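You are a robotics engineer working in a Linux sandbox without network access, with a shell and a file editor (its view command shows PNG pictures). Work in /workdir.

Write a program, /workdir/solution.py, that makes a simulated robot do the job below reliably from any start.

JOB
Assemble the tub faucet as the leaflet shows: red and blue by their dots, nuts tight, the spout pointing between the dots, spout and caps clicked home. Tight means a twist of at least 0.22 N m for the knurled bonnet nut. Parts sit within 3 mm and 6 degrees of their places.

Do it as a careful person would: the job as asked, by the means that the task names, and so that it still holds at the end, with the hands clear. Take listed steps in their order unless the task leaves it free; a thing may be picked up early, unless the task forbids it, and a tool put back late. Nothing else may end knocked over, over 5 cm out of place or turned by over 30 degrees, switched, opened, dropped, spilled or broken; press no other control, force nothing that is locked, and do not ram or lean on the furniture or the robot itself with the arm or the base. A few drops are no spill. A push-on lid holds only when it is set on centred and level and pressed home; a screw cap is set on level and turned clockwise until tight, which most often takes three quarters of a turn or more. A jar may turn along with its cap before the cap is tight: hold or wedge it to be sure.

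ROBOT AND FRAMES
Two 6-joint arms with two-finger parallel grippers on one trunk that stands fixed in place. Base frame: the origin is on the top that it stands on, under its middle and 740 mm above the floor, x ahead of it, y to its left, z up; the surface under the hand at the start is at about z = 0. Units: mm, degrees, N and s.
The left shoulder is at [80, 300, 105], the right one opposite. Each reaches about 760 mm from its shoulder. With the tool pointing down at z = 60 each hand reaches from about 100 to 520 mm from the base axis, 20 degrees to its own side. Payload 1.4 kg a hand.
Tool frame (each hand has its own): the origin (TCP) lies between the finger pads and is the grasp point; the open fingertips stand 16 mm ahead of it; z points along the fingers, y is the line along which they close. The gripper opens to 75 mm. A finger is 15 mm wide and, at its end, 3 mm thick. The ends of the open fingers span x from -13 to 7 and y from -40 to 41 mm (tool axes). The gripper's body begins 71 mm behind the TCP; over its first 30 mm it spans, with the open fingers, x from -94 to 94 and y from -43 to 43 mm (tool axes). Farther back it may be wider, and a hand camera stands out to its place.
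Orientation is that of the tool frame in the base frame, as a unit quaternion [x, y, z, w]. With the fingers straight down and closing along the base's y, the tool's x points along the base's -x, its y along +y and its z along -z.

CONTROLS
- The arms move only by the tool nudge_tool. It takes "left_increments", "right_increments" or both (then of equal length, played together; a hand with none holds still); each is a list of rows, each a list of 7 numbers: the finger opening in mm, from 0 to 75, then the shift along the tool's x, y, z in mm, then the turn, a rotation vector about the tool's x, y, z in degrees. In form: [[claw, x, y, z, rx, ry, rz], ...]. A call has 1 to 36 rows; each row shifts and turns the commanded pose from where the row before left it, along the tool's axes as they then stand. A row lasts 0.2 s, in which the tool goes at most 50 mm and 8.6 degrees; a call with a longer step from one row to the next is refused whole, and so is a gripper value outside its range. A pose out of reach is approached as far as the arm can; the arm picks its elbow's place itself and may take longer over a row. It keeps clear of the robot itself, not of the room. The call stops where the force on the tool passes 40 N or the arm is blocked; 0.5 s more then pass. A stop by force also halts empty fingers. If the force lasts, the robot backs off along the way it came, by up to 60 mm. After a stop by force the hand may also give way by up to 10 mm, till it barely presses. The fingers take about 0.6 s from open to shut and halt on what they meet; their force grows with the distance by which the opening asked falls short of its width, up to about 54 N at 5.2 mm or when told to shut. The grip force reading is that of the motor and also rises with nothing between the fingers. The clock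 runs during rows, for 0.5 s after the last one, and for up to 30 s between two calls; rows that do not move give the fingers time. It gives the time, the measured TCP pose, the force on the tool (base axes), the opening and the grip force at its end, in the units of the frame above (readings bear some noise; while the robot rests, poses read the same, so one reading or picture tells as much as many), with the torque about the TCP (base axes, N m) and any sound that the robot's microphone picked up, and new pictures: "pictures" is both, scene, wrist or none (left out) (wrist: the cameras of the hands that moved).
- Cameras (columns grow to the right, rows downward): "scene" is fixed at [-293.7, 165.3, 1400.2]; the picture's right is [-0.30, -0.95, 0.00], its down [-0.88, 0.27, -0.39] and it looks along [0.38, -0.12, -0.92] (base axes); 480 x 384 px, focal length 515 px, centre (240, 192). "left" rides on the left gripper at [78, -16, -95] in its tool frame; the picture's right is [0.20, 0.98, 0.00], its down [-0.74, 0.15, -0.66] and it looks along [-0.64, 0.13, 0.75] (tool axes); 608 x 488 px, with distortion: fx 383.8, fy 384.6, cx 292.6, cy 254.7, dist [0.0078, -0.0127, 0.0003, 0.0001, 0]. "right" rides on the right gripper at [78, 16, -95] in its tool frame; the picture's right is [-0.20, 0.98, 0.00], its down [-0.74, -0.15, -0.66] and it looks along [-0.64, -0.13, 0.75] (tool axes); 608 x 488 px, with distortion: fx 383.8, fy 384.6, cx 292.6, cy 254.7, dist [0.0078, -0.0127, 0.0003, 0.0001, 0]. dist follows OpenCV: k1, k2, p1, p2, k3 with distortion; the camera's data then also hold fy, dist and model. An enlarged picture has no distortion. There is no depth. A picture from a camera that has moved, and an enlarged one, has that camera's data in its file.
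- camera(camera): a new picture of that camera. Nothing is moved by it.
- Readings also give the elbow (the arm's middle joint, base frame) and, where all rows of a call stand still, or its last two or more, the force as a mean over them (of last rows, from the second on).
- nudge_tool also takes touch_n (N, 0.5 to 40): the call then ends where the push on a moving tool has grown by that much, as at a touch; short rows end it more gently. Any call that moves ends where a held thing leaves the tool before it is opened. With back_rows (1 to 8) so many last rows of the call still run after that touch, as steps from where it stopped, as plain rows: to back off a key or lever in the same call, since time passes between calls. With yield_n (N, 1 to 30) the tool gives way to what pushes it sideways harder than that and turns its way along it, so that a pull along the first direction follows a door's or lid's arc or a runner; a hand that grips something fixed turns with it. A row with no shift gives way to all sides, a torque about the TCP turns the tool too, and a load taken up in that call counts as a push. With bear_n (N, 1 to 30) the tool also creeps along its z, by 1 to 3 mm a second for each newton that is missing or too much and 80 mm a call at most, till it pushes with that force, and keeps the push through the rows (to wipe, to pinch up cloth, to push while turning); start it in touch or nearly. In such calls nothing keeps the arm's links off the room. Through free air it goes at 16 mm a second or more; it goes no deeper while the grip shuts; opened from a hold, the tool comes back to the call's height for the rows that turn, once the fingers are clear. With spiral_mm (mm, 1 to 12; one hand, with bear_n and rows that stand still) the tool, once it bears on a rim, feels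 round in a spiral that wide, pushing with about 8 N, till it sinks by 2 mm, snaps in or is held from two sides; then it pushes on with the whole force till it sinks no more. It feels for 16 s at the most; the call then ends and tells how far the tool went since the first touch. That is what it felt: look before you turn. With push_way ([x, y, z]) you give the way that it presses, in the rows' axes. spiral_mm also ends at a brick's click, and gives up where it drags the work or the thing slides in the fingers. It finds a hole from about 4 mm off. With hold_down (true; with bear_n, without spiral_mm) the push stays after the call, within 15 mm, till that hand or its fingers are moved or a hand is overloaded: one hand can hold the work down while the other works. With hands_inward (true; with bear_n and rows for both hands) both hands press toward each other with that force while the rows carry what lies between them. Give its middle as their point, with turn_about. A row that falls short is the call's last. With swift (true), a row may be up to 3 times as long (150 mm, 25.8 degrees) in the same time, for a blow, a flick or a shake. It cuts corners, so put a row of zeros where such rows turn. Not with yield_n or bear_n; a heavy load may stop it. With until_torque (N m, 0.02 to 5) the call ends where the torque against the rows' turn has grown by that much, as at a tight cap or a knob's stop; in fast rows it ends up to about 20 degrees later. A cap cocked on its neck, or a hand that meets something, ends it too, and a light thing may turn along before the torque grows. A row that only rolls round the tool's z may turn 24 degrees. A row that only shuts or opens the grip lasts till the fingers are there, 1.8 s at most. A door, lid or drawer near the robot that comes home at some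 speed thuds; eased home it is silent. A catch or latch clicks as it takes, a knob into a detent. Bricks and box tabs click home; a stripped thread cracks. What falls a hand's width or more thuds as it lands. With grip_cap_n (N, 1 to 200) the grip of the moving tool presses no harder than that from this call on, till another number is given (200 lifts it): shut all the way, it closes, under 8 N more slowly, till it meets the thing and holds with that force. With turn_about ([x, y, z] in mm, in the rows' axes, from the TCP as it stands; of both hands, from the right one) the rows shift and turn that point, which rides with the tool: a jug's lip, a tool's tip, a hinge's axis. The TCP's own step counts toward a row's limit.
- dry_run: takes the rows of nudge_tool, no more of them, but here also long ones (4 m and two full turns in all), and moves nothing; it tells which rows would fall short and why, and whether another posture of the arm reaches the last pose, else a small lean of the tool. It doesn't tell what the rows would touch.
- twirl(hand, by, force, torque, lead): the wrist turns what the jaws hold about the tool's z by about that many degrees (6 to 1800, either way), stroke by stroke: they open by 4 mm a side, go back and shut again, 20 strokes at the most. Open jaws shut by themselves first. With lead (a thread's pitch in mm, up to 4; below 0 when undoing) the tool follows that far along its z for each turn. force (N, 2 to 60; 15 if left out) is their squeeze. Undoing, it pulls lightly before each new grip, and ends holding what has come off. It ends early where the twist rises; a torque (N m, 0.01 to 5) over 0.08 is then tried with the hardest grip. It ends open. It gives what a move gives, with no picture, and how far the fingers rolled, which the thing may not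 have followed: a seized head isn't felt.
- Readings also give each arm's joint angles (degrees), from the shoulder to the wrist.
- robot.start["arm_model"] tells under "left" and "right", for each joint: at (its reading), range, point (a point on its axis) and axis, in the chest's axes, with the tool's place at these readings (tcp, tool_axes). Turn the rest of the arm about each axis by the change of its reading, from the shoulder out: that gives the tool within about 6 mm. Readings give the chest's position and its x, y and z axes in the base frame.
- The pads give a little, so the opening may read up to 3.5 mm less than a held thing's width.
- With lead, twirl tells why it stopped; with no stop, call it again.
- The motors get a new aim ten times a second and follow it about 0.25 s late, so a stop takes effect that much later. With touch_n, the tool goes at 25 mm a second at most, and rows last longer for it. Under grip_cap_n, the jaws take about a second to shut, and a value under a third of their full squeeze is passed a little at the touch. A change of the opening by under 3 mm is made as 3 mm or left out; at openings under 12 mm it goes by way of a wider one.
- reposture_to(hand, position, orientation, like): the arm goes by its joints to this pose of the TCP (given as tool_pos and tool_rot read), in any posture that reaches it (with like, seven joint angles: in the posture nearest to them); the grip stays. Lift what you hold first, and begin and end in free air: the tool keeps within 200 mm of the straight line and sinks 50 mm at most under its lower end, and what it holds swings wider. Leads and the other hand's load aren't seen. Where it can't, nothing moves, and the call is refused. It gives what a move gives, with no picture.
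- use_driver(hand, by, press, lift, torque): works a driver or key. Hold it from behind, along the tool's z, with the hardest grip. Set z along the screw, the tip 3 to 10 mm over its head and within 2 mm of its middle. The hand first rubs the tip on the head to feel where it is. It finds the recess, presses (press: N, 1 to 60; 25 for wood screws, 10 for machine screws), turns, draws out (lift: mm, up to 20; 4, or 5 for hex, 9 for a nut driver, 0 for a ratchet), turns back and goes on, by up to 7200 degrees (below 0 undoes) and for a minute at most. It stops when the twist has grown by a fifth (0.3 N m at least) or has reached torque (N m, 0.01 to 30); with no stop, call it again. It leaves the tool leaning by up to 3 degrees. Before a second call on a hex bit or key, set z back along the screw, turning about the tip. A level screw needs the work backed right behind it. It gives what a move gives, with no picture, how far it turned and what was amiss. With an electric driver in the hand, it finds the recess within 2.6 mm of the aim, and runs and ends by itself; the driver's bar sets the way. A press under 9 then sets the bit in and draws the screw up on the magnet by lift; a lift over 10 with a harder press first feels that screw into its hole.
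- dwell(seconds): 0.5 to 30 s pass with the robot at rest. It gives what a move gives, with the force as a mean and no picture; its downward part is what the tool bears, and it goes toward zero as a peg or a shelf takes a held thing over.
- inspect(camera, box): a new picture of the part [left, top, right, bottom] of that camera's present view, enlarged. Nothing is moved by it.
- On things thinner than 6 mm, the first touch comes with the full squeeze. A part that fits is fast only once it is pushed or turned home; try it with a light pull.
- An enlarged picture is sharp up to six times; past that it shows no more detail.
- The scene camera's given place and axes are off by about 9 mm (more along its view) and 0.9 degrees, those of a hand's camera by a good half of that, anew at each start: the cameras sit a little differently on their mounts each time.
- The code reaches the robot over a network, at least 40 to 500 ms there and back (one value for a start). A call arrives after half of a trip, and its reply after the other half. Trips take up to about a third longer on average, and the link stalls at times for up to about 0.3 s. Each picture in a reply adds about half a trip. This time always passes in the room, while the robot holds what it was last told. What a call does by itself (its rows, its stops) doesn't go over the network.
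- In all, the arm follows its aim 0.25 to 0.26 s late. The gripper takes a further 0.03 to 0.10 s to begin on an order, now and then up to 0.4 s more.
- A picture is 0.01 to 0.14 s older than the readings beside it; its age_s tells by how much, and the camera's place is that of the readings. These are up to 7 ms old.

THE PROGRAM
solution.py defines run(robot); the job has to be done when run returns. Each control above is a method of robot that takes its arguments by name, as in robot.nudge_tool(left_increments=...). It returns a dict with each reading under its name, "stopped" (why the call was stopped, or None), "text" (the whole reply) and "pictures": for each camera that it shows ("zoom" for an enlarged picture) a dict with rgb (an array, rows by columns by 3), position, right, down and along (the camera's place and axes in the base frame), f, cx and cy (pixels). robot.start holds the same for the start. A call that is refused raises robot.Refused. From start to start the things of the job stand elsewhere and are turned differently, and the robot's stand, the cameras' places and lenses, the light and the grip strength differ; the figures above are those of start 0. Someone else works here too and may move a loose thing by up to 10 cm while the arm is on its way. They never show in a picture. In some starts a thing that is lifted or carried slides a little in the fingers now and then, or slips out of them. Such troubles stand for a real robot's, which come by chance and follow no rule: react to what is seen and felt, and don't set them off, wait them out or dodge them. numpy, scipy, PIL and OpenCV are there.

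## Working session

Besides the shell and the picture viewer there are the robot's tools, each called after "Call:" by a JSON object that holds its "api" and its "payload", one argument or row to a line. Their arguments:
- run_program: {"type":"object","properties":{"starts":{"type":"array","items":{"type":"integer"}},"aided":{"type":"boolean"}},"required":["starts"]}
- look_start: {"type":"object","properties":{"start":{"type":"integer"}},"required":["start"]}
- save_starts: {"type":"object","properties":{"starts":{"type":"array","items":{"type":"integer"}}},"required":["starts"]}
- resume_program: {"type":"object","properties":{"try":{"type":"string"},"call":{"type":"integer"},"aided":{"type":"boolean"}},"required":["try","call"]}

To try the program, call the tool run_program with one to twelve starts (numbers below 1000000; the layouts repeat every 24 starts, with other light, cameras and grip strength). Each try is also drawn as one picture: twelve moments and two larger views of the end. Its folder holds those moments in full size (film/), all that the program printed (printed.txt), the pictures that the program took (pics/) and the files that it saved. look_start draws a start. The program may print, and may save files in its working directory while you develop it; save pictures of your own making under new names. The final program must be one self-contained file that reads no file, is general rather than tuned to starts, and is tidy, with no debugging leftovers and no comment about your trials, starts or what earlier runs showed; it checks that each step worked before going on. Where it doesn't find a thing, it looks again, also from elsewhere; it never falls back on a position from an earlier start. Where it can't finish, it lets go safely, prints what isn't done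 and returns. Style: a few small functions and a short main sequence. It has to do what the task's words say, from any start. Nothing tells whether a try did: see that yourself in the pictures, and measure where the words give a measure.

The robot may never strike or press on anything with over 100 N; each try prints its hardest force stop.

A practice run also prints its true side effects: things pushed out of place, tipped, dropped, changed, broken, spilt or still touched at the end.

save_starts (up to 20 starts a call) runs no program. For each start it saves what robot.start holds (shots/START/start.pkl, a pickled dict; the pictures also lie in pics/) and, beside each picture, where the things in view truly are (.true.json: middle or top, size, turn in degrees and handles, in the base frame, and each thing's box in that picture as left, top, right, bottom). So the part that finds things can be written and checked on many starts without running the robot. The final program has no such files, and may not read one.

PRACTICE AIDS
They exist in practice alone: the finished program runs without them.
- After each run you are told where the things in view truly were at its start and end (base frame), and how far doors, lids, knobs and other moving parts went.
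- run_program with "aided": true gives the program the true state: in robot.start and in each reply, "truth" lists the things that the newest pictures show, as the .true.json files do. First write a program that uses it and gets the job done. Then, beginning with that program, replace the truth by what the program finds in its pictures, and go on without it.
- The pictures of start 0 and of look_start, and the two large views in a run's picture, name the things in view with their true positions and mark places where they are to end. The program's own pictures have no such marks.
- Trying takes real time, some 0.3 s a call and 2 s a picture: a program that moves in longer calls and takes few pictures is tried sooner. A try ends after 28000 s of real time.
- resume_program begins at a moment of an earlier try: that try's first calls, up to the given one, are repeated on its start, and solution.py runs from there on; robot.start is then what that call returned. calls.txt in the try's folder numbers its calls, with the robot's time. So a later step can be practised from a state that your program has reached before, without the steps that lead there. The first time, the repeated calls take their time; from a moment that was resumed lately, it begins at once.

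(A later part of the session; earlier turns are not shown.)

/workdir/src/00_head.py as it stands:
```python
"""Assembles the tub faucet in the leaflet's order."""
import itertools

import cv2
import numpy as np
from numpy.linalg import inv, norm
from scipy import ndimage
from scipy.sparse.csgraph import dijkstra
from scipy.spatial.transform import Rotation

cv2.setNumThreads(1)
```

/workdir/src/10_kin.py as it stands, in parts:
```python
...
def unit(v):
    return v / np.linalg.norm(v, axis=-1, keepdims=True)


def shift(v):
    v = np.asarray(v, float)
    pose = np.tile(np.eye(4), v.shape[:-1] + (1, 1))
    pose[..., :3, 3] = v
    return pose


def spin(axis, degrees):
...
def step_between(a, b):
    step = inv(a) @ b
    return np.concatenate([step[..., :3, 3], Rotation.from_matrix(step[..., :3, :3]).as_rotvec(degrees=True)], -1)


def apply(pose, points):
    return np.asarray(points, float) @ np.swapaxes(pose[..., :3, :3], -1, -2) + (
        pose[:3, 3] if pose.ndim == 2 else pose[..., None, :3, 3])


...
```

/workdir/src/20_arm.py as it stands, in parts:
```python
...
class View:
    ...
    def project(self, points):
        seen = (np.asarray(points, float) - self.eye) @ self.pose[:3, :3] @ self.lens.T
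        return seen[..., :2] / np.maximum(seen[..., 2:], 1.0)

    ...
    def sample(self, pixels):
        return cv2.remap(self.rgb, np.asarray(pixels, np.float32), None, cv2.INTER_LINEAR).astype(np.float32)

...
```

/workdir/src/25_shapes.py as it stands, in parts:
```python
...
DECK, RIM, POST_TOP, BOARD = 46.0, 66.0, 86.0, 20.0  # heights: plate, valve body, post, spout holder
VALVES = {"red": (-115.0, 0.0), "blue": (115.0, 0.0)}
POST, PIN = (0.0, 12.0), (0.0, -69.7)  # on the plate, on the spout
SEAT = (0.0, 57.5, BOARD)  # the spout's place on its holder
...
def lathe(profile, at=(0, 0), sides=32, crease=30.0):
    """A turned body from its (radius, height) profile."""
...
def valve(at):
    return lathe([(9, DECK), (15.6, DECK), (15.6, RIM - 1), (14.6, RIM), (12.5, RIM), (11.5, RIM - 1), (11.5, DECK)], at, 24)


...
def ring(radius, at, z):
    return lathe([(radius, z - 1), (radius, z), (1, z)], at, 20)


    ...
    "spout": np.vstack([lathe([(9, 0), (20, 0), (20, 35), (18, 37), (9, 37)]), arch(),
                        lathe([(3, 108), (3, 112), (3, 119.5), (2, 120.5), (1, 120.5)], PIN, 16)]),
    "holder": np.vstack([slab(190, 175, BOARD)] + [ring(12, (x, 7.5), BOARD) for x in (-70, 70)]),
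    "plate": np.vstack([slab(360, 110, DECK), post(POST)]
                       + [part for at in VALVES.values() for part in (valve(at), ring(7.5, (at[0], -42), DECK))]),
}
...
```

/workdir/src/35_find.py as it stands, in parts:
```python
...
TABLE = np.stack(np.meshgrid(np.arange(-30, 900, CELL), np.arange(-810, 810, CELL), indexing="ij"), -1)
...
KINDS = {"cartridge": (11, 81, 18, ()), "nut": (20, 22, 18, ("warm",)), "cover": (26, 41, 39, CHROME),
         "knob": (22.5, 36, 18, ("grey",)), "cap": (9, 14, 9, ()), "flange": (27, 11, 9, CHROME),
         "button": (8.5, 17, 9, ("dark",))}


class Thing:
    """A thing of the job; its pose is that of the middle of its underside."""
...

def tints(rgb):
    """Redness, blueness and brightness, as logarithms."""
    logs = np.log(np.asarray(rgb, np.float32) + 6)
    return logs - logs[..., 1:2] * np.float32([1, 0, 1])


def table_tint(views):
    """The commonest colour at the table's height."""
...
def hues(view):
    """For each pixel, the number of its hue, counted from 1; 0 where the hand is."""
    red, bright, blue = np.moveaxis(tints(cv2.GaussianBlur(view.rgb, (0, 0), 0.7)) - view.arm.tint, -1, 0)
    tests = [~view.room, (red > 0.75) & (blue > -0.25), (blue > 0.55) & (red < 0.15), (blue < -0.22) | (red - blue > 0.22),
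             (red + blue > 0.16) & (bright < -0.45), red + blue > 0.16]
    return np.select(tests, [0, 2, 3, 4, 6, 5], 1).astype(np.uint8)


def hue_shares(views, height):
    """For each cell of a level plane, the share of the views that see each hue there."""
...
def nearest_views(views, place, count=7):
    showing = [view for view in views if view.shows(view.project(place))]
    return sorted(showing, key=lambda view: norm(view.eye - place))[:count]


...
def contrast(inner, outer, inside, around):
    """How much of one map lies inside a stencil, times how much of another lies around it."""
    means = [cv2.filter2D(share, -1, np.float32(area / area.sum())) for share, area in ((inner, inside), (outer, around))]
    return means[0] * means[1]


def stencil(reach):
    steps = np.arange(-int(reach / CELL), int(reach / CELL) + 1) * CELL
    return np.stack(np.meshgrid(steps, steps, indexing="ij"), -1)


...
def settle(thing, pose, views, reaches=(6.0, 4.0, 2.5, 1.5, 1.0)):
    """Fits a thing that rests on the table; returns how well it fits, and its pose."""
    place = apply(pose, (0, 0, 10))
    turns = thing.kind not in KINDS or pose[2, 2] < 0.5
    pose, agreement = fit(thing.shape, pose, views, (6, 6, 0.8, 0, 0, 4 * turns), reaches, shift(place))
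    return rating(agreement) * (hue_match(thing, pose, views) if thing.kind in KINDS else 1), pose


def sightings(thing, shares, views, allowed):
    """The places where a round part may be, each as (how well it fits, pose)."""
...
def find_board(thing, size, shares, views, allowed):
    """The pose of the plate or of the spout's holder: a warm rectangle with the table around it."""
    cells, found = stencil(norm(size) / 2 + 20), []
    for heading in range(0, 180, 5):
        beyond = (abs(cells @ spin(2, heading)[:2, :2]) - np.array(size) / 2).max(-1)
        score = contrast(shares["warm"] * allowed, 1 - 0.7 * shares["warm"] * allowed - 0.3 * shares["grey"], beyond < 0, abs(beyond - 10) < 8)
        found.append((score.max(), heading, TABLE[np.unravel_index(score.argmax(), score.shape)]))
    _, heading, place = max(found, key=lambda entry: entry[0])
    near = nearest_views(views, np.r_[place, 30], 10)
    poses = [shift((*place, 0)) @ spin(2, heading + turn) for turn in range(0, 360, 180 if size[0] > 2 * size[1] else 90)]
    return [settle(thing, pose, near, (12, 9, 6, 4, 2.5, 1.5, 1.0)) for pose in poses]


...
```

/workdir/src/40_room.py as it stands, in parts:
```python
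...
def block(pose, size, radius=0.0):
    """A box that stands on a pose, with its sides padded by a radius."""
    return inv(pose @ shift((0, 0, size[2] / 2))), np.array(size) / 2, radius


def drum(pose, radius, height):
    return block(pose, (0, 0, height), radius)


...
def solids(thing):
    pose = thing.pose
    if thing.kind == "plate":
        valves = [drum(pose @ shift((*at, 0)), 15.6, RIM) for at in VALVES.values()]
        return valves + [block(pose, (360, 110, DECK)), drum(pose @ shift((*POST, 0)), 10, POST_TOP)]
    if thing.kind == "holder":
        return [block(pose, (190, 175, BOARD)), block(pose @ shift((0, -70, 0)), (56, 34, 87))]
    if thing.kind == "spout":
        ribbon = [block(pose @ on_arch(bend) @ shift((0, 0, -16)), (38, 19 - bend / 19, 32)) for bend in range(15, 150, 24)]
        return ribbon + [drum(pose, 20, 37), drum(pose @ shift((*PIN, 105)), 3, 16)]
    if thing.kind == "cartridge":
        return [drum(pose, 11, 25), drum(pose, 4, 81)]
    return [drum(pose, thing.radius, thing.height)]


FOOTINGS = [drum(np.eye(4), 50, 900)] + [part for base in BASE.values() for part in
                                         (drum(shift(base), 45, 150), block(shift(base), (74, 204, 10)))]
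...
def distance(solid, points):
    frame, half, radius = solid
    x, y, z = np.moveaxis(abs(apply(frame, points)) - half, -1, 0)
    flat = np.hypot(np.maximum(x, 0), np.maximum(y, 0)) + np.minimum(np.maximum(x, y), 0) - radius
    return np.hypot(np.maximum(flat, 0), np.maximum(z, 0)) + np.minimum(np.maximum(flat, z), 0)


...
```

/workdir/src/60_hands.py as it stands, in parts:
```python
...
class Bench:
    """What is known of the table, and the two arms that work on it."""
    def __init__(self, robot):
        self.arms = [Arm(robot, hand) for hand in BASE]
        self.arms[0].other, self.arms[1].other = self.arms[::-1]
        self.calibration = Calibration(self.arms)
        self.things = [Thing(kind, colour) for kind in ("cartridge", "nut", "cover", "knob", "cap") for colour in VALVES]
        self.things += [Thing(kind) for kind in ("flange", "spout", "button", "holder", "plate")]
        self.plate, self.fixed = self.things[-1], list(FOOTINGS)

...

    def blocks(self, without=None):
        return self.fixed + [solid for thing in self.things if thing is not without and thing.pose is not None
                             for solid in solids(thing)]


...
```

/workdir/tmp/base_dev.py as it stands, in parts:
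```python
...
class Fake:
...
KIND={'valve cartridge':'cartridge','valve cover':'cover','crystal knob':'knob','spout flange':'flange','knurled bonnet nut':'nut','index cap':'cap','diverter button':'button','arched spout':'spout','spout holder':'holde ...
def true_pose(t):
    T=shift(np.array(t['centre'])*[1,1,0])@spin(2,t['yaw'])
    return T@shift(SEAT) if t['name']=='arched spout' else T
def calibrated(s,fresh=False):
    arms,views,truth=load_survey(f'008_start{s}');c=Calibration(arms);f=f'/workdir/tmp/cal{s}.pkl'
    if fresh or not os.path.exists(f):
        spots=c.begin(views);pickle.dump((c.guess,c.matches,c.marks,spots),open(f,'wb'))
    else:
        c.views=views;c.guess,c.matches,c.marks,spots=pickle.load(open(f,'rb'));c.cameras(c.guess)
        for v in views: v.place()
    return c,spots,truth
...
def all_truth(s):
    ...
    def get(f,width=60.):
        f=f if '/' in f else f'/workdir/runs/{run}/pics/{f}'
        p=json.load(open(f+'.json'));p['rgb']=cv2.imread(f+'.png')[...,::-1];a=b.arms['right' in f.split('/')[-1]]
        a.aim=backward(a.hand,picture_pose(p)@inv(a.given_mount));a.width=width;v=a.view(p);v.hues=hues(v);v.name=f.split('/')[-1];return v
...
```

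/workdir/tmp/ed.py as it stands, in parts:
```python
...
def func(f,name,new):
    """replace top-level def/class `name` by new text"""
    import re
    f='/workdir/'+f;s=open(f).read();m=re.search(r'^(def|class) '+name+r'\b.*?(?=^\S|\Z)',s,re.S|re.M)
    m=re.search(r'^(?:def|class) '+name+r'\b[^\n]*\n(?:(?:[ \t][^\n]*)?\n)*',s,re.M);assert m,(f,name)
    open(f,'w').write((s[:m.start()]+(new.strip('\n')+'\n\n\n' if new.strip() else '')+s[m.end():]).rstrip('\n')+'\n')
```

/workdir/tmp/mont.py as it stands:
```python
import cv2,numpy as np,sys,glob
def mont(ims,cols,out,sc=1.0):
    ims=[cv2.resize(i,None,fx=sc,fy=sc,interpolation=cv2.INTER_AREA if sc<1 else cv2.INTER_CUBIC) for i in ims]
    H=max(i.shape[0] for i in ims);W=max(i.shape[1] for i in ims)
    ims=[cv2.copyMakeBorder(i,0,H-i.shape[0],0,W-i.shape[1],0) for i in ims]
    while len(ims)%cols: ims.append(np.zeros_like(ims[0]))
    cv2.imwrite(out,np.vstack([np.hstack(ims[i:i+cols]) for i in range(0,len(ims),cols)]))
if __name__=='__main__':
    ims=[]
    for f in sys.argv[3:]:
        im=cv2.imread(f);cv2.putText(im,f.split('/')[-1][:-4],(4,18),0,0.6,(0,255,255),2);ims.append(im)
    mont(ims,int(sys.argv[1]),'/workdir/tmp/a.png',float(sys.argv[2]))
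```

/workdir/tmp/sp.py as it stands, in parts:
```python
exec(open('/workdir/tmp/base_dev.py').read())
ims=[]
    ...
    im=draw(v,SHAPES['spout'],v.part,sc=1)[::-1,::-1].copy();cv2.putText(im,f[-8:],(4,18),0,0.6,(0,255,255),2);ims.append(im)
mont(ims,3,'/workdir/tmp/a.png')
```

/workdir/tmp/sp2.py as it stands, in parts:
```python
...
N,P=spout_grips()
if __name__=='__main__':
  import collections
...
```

```bash
cd /workdir; (python3 tmp/t.py 0 1 3 5 6 8 > tmp/o1 &  python3 tmp/t.py 11 13 17 20 22 23 > tmp/o2; wait); cat tmp/o1 tmp/o2 | sed 's/  */ /g; s/0\././g'
```

```text
0: plate [.42 .32] err [ . . -.4 -.7] holder [.15 .05 .33 .07] err [ 1.6 -.4 -1.2 .3] 
 car [.32]/.13 car [.21]/.06 cap [.46]/.21 cap [.48]/.07 nut [.44, .42]/.04 cov [.3, .16]/.05 kno [.32, .22]/.25 fla [.33]/.05 but [.12]/.13 3.3
1: plate [.48 .32] err [-1. -.2 -.5 -.3] holder [.22 .06 .38 .06] err [ .5 .7 -.2 -.3] 
 car [.44]/.09 car [.28]/.06 cap [.41]/.25 cap [.44]/.11 nut [.54, .46]/.05 cov [.39, .31]/.05 kno [.27, .24]/.15 fla [.49]/.06 but [.29]/.17 3.1
3: plate [.35 .53] err [-. 1.5 -.1 .1] holder [.16 .05 .37 .07] err [-.5 .2 .4 .1] 
 car [.36]/.09 car [.34]/.06 cap [.38]/.21 cap [.33]/.2 nut [.43, .41]/.07 cov [.38, .37]/.07 kno [.33, .28]/.15 fla [.49]/.06 but [.12]/.16 3.2
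5: plate [.22 .3 ] err [-3. -. -.2 -.2] holder [.11 .07 .2 .1 ] err [-5.6 -.3 .9 -.5] 
 car [.14]/.04 car [.14]/.11 cap [.29]/.13 cap [.24]/.15 nut [.37, .36]/.04 cov [.25, .22]/.06 kno [.27, .26]/.15 fla [.34]/.07 but [.22]/.24 4.3
6: plate [.46 .35] err [ .6 -.3 -1. .6] holder [.13 .05 .38 .1 ] err [ .1 -.7 .5 -.7] 
 car [.42]/.12 car [.37]/.05 cap [.38]/.2 cap [.35]/.26 nut [.45, .45]/.08 cov [.33, .27]/.11 kno [.2, .19]/.14 fla [.37]/.08 but [.22]/.13 3.1
8: plate [.37 .29] err [ 1.9 -.8 -.5 -.2] holder [.08 .16 .08 .13] err [2.8 2.6 .8 -. ] 
 car [.38]/.13 car [.29]/.08 cap [.45]/.16 cap [.45]/.18 nut [.45, .42]/.09 cov [.29, .18]/.05 kno [.23, .21]/.13 fla [.44]/.04 but [.14]/.11 3.2
11: plate [.44 .34] err [-1.6 -.5 .2 .4] holder [.16 .06 .32 .08] err [-.3 .1 .9 -.5] 
 car [.23]/.1 car [.26]/.08 cap [.4]/.22 cap [.21]/.14 nut [.43, .41]/.05 cov [.24, .16]/.09 kno [.32, .19]/.2 fla [.3]/.08 but [.15]/.12 3.4
13: plate [.24 .31] err [-1. 1.9 1.3 -.2] holder [.12 .05 .29 .09] err [-1.5 .2 .4 -.3] 
 car [.46]/.05 car [.22]/.06 cap [.34]/.14 cap [.39]/.12 nut [.46, .4]/.05 cov [.31, .24]/.05 kno [.29, .27]/.11 fla [.38]/.07 but []/.08 3.6
17: plate [.49 .34] err [-.6 -1.1 -.3 -.3] holder [.13 .07 .18 .06] err [ .5 -.8 .2 1.3] 
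 car [.36]/.17 car [.19]/.03 cap [.45]/.2 cap [.4]/.09 nut [.42, .36]/.05 cov [.35, .31]/.19 kno [.25, .25]/.23 fla [.46]/.06 but [.19]/.14 3.1
20: plate [.27 .36] err [1.4 2.2 .5 .8] holder [.19 .06 .33 .06] err [-.4 -.3 .2 .3] 
 car [.37]/.09 car [.3]/.05 cap [.41]/.23 cap [.26]/.15 nut [.4, .39]/.04 cov [.31, .27]/.09 kno [.26, .2]/.19 fla [.25]/.07 but [.21]/.1 3.3
22: plate [.32 .43] err [ .8 .1 . -.2] holder [.18 .06 .3 .08] err [ .5 -1.8 .5 . ] 
 car [.35]/.13 car [.2]/.03 cap [.17]/.19 cap [.46]/.13 nut [.52, .24]/.05 cov [.29, .26]/.05 kno [.25, .24]/.14 fla [.21]/.06 but [.12]/.19 3.2Traceback (most recent call last):
  File "/workdir/tmp/t.py", line 8, in <module>
    F=find_board(Thing(k),size,S[h],V,allowed);r,p=max(F,key=lambda f:f[0]);t=[t for t in truth if KIND.get(t['name'])==k][0]
                                                                              ~~~~~~~~~~~~~~~~~~~~~~~~~~~~~~~~~~~~~~~~~~~~^^^
IndexError: list index out of range
```

```bash
cd /workdir && cat > tmp/lf.py <<'E'
exec(open('/workdir/tmp/base_dev.py').read())
ims=[]
for s in (0,3,5,8,13,20,22,23):
    c,spots,truth=calibrated(s);V=c.views
    for a in c.arms: a.tint=table_tint([v for v in V if v.arm is a])
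    for v in V: v.hues=hues(v)
    S=hue_shares(V,0);im=(np.dstack([S['blue']+S['grey']*.7,S['green']*.5+S['grey']*.7+S['warm']*.6,S['red']+S['warm']+S['grey']*.7]).clip(0,1)*255).astype(np.uint8).copy()
    px=lambda p:(int((p[1]+810)/3),int((p[0]+30)/3))
    for p in spots:
        if p[2]>15: cv2.circle(im,px(p),1,(255,0,255) if p[2]>100 else (255,255,0),-1)
    for t in all_truth(s):
        if t['name']=='leaflet':
            T=true_pose(t);cv2.polylines(im,[np.array([px(p) for p in apply(T,[(-210,-96,0),(210,-96,0),(210,96,0),(-210,96,0)])])],True,(0,0,255));L=apply(inv(T),spots);k=(abs(L[:,0])<215)&(abs(L[:,1])<100)&(L[:,2]>15)
            print(s,t['centre'],t['yaw'],k.sum(),'x',L[k,0].min().round(),L[k,0].max().round(),'z',L[k,2].max().round(),np.polyfit(L[k,2],L[k,1],1),'others>100',((spots[:,2]>100)&~k).sum())
    im=im[::-1,::-1].copy();cv2.putText(im,str(s),(4,18),0,0.6,(0,255,255),2);ims.append(im)
mont(ims,3,'/workdir/tmp/a.png')
E
python3 tmp/lf.py
```

```text
0 [619.0, 69.0, 133.0] -98.0 1011 x -195.0 194.0 z 236.0 [  0.56 -97.12] others>100 1
3 [627.0, 71.0, 133.0] -85.0 1047 x -206.0 198.0 z 233.0 [  0.56 -96.84] others>100 2
5 [635.0, 298.0, 133.0] -90.0 398 x -198.0 201.0 z 208.0 [  0.55 -96.39] others>100 0
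8 [693.0, -12.0, 133.0] -135.0 315 x -197.0 199.0 z 228.0 [   0.58 -100.41] others>100 3
13 [632.0, 416.0, 133.0] -96.0 186 x -177.0 193.0 z 209.0 [  0.59 -97.43] others>100 2
20 [642.0, -167.0, 133.0] -88.0 621 x -203.0 198.0 z 260.0 [  0.58 -97.48] others>100 1
22 [620.0, 112.0, 133.0] -89.0 996 x -201.0 200.0 z 227.0 [   0.57 -101.7 ] others>100 1
23 [710.0, 21.0, 133.0] -133.0 247 x -152.0 200.0 z 224.0 [  0.57 -99.98] others>100 3
```

View /workdir/tmp/a.png

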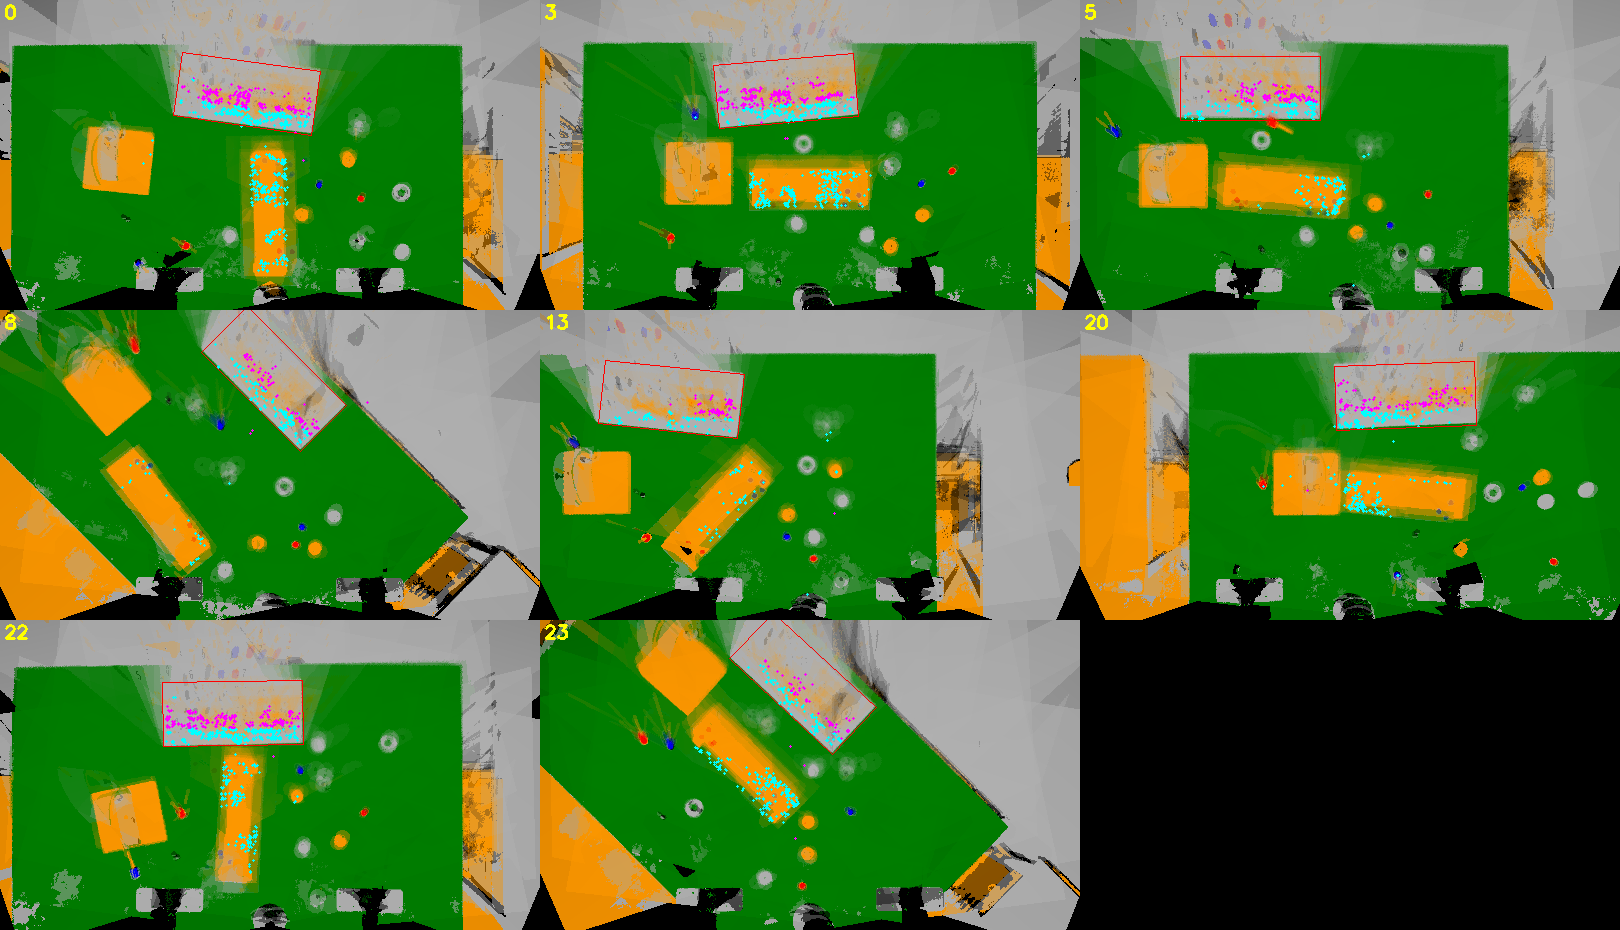

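```bash
cd /workdir && cat > tmp/e1.py <<'E'
import sys;sys.path.insert(0,'/workdir/tmp');from ed import *
sub('src/00_head.py','from scipy.sparse.csgraph','from scipy.optimize import linear_sum_assignment\nfrom scipy.sparse.csgraph')
f='src/35_find.py'
func(f,'find_board','''
def find_board(thing, views, allowed):
    """The pose of the plate or of the spout's holder: a warm rectangle with the table around it."""
    size, found = BOARDS[thing.kind], []
    cells, shares = stencil(norm(size[:2]) / 2 + 20), hue_shares(views, size[2])
    warm = shares["warm"] * allowed
    for heading in range(0, 180, 5):
        beyond = (abs(cells @ spin(2, heading)[:2, :2]) - np.array(size[:2]) / 2).max(-1)
        score = contrast(warm, 1 - 0.7 * warm - 0.3 * shares["grey"], beyond < 0, abs(beyond - 10) < 8)
        found.append((score.max(), heading, TABLE[np.unravel_index(score.argmax(), score.shape)]))
    _, heading, place = max(found, key=lambda entry: entry[0])
    near = nearest_views(views, np.r_[place, 30], 10)
    poses = [shift((*place, 0)) @ spin(2, heading + turn) for turn in range(0, 360, 180 if thing.kind == "plate" else 90)]
    return best([settle(thing, pose, near, (12, 9, 6, 4, 2.5, 1.5, 1.0)) for pose in poses])
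''')
func(f,'outside','''
def dot_redness(plate, views):
    """How much redder than blue the plate's two dots are."""
    redness = []
    for dot in apply(plate, [(x, DOTS, DECK) for x in (-VALVE, VALVE)]):
        seen = np.array([tints(view.sample(view.project([[dot]])))[0, 0] - view.arm.tint for view in nearest_views(views, dot)])
        redness.append(np.median(seen[:, 0] - seen[:, 2]) if len(seen) else 0.0)
    return redness


def table_top(views):
    """The cells that lie on the table."""
    patches = ndimage.label(hue_shares(views, 0)["green"] > 0.6)[0]
    cells = np.argwhere(patches == np.bincount(patches[patches > 0]).argmax())
    return cv2.fillConvexPoly(np.zeros(TABLE.shape[:2], np.uint8), cv2.convexHull(cells[:, ::-1].astype(np.int32)), 1) > 0


def leaflet_pose(spots):
    """The foot of the leaflet's face and how wide it may be, from the plane that most raised spots lie in."""
    high = spots[spots[:, 2] > DECK + 15]
    a, b, c = high[np.random.default_rng(0).integers(len(high), size=(3, 300))]
    normals = unit(np.cross(b - a, c - a) + 1e-9)
    sheet = high[max(abs(((high - a[:, None]) * normals[:, None]).sum(-1)) < 4, key=np.sum)]
    normal = np.linalg.svd(sheet - sheet.mean(0), full_matrices=False)[2][2]
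    normal *= np.sign(normal[2])
    face = shift(sheet.mean(0)) @ spin(2, np.degrees(np.arctan2(normal[0], -normal[1]))) @ spin(0, -np.degrees(np.arcsin(normal[2])))
    first, last = np.sort(apply(inv(face), sheet)[:, 0])[[2, -3]]
    return face @ shift(((first + last) / 2, 0, -face[2, 3] / face[2, 2])), max(2 * LEAFLET[0] - (last - first), LEAFLET[0])
''')
sub(f,'''         "button": (8.5, 17, 9, ("dark",))}
''','''         "button": (8.5, 17, 9, ("dark",))}
BOARDS = {"plate": (360, 110, DECK), "holder": (190, 175, BOARD)}
LEAFLET = (420, 60, 310)
''')
sub(f,'def tints(rgb):','''def best(entries):
    return max(entries, key=lambda entry: entry[0])


def tints(rgb):''')
sub(f,"_, heading, place = max(found, key=lambda entry: entry[0])","_, heading, place = best(found)")
f='src/25_shapes.py'
sub(f,'VALVES = {"red": (-115.0, 0.0), "blue": (115.0, 0.0)}\n','VALVE, DOTS = 115.0, -42.0  # how far the valves lie to each side of the plate\'s middle, and their dots behind it\n')
sub(f,'for at in VALVES.values() for part in (valve(at), ring(7.5, (at[0], -42), DECK))]),','for x in (-VALVE, VALVE) for part in (valve((x, 0)), ring(7.5, (x, DOTS), DECK))]),')
sub(f,'lathe([(3, 108), (3, 112), (3, 119.5), (2, 120.5), (1, 120.5)], PIN, 16)]),','lathe([(7.5, 108), (7.5, 110), (7.5, 112), (3, 112), (3, 120), (2, 121), (1, 121)], PIN, 48)]),')
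f='src/40_room.py'
sub(f,'[drum(pose @ shift((*at, 0)), 15.6, RIM) for at in VALVES.values()]','[drum(pose @ shift((x, 0, 0)), 15.6, RIM) for x in (-VALVE, VALVE)]')
sub(f,'block(pose, (360, 110, DECK))','block(pose, BOARDS["plate"])')
sub(f,'[block(pose, (190, 175, BOARD)), block(pose @ shift((0, -70, 0)), (56, 34, 87))]','[block(pose, BOARDS["holder"]), block(pose @ shift((0, -70, 0)), (56, 34, 87)), drum(pose @ shift(SEAT), 10, 28)]')
f='src/60_hands.py'
sub(f,'for colour in VALVES]','for colour in ("red", "blue")]')
sub(f,'self.plate, self.fixed = self.things[-1], list(FOOTINGS)','''self.parts, (self.holder, self.plate) = self.things[:-2], self.things[-2:]
        self.fixed, self.table, self.valves = list(FOOTINGS), None, {}''')
sub(f,'''    def blocks(self, without=None):
        return self.fixed + [solid for thing in self.things if thing is not without and thing.pose is not None
                             for solid in solids(thing)]
''','''    def blocks(self, *without):
        return self.fixed + [solid for thing in self.things if thing not in without and thing.pose is not None
                             for solid in solids(thing)]

    def bare(self, *without):
        """The cells of the table on which nothing is known to stand."""
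        cells = np.insert(TABLE, 2, 8.0, -1)
        return self.table & (np.min([distance(solid, cells) for solid in self.blocks(*without)], 0) > 0)
''')
open('/workdir/src/65_search.py','w').write('''# ---------------------------------------------------------------- looking for things


def assign(bench, things, views, within=True):
    """Gives each of these round parts its own place, so that they fit the views best on the whole."""
    shares = {level: hue_shares(views, level) for level in {thing.level for thing in things}}
    allowed, places, seen, options = bench.bare(*things) & within, [], {}, {}
    for row, thing in enumerate(things):
        if (thing.kind, thing.hues) not in seen:
            seen[thing.kind, thing.hues] = sightings(thing, shares, views, allowed)
        for rated, pose in seen[thing.kind, thing.hues]:
            place = apply(pose, (0, 0, 10))
            column = next((k for k, other in enumerate(places) if norm(other - place) < 28), len(places))
            places[column:column + 1] = [place]
            options[row, column] = best([(rated, pose), options.get((row, column), (0.0, None))])
    worth = np.full((len(things), len(places) + len(things)), 0.08)
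    for cell, (rated, _) in options.items():
        worth[cell] = max(rated, 0.08)
    for thing, cell in zip(things, zip(*linear_sum_assignment(np.sqrt(worth), maximize=True))):
        thing.rated, thing.pose = options[cell] if worth[cell] > 0.08 else (0.0, None)


def find_boards(bench, views):
    bench.plate.pose = bench.holder.pose = None
    for thing in (bench.plate, bench.holder):
        thing.rated, thing.pose = find_board(thing, views, bench.bare())
    bench.thing("spout").pose = bench.holder.pose @ shift(SEAT)
    redness = dot_redness(bench.plate.pose, views)
    bench.valves = dict(zip(("red", "blue") if redness[0] > redness[1] else ("blue", "red"), (-VALVE, VALVE)))


def take_stock(bench, views, spots):
    for arm in bench.arms:
        arm.tint = table_tint([view for view in views if view.arm is arm])
    for view in views:
        view.hues = hues(view)
    bench.table = table_top(views)
    if (spots[:, 2] > DECK + 15).sum() > 25:
        foot, width = leaflet_pose(spots)
        bench.fixed.append(block(foot @ shift((0, LEAFLET[1] / 2, 0)), (width,) + LEAFLET[1:]))
    find_boards(bench, views)
    assign(bench, [thing for thing in bench.parts if thing.kind in KINDS], views)
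''')
E
python3 tmp/e1.py; cat > tmp/t.py <<'E'
exec(open('/workdir/tmp/base_dev.py').read())
def stock(s):
    c,spots,_=calibrated(s);b=Bench(c.arms[0].robot);b.arms=c.arms;b.arms[0].other,b.arms[1].other=b.arms[::-1];b.calibration=c;take_stock(b,c.views,spots);return b
if __name__=='__main__':
  for s in map(int,sys.argv[1:]):
    t0=time.time();b=stock(s);truth=all_truth(s);line=f'{s}: '
    for th in b.things:
        if th.kind=='spout': continue
        if th.pose is None: line+=f'{th.kind[:3]} NONE ';continue
        c=apply(th.pose,(0,0,getattr(th,'height',0)/2));e=min([norm((c-t['centre'])[:2]) for t in truth if KIND.get(t['name'])==th.kind]+[999])
        line+=f"{th.kind[:3]} {th.rated:.2f}/{e:.0f} "+(str(c[:2].round()) if e>6 else '')
    t=[t for t in truth if t['name']=='leaflet'][0];F=inv(b.fixed[-1][0])@shift((0,-30,-155));e=step_between(true_pose(t)@shift((0,-97,0))@spin(0,-30),F)
    print(line.replace('0.','.'),np.round(dot_redness(b.plate.pose,b.calibration.views),1),'leaf',e.round(),(b.fixed[-1][1][0]*2).round(),round(time.time()-t0))
E
(python3 tmp/t.py 0 1 3 5 6 8 > tmp/o1 2>&1 &  python3 tmp/t.py 11 13 17 20 22 23 > tmp/o2 2>&1; wait); cat tmp/o1 tmp/o2 | sed 's/  */ /g'
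```

```text
0: car .32/2 car .21/2 nut .44/2 nut .42/0 cov .30/1 cov .16/1 kno .22/1 kno .32/1 cap .46/0 cap .48/0 fla .33/1 but .12/1 hol .32/2 pla .42/0 [ 1. -1.1] leaf [-0. -2. -1. -0. -0. 0.] 452.0 4
1: car .44/1 car .28/2 nut .54/1 nut .46/1 cov .31/1 cov .39/1 kno .27/1 kno .24/2 cap .41/1 cap .44/1 fla .49/2 but .29/1 hol .37/1 pla .48/1 [ 1.2 -1. ] leaf [ 1. -1. -1. 0. -0. 0.] 444.0 4
3: car .36/1 car .34/3 nut .41/2 nut .43/3 cov .37/2 cov .38/2 kno .28/2 kno .33/2 cap .38/3 cap .33/2 fla .49/2 but .16/202 [-11. 285.]hol .36/0 pla .53/1 [ 1.2 -1.1] leaf [-6. -1. -1. -0. -0. 0.] 442.0 4
5: car .14/4 car .14/3 nut .36/2 nut .37/3 cov .25/4 cov .22/1 kno .27/5 kno .26/2 cap .29/4 cap .24/3 fla .34/3 but .24/165 [-13. 282.]hol .19/5 pla .30/3 [ 1.3 -1. ] leaf [37. 1. 0. 1. 0. -0.] 513.0 4
6: car .42/1 car .37/2 nut .45/1 nut .45/1 cov .33/1 cov .27/1 kno .20/3 kno .19/4 cap .38/1 cap .35/1 fla .37/2 but .22/1 hol .36/1 pla .46/1 [ 1.2 -1. ] leaf [ 3. -2. -1. -0. 0. -0.] 449.0 4
8: car .38/2 car .29/2 nut .45/2 nut .42/1 cov .18/2 cov .29/1 kno .21/2 kno .23/1 cap .45/0 cap .45/1 fla .44/2 but .15/841 [ 9. -285.]hol .15/22 [63. 466.]pla .37/2 [ 1.3 -1.1] leaf [32. -2. -1. 0. 0. -0.] 513.0 4
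11: car .23/1 car .26/1 nut .43/4 nut .41/3 cov .24/2 cov .16/4 kno .32/5 kno .19/1 cap .40/4 cap .21/1 fla .30/3 but .15/1 hol .31/0 pla .44/2 [ 1.3 -0.9] leaf [ 1. 1. 1. 0. -0. 0.] 444.0 4
13: car .46/3 car .22/2 nut .46/1 nut .40/1 cov .31/0 cov .24/2 kno .29/1 kno .27/1 cap .34/1 cap .39/2 fla .38/2 but .08/7 [343. 501.]hol .29/1 pla .31/2 [ 1. -1.1] leaf [46. 0. 0. -0. 0. -0.] 545.0 4
17: car .36/4 car .19/2 nut .36/2 nut .42/1 cov .35/1 cov .31/1 kno .25/2 kno .25/2 cap .45/1 cap .40/2 fla .46/1 but .25/195 [-13. -53.]hol .17/1 pla .49/1 [ 1.2 -0.9] leaf [-3. -2. -1. 0. 1. -1.] 450.0 4
20: car .37/2 car .30/1 nut .40/3 nut .39/2 cov .27/4 cov .31/4 kno .26/4 kno .20/4 cap .41/3 cap .26/2 fla .25/4 but .21/4 hol .31/1 pla .36/3 [ 1.2 -1.1] leaf [-19. -0. -0. -0. -0. 1.] 484.0 4
22: car NONE car NONE nut .24/1 nut NONE cov .29/1 cov .26/1 kno .25/1 kno .24/2 cap .17/1 cap .46/0 fla .21/3 but .10/629 [ 4. -321.]hol .07/433 [42. .]pla .43/1 [ 1.2 -1.2] leaf [-1. -5. -3. -0. 0. -0.] 447.0 4
23: car .30/1 car .23/0 nut .45/0 nut .39/0 cov .27/0 cov .33/1 kno .31/0 kno .18/0 cap .35/0 cap .39/1 fla .24/1 but .11/1 hol .12/999 [717. 363.]pla .43/1 [ 1.3 -1.1] leaf [34. -2. -1. 0. 0. -0.] 516.0 4
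```

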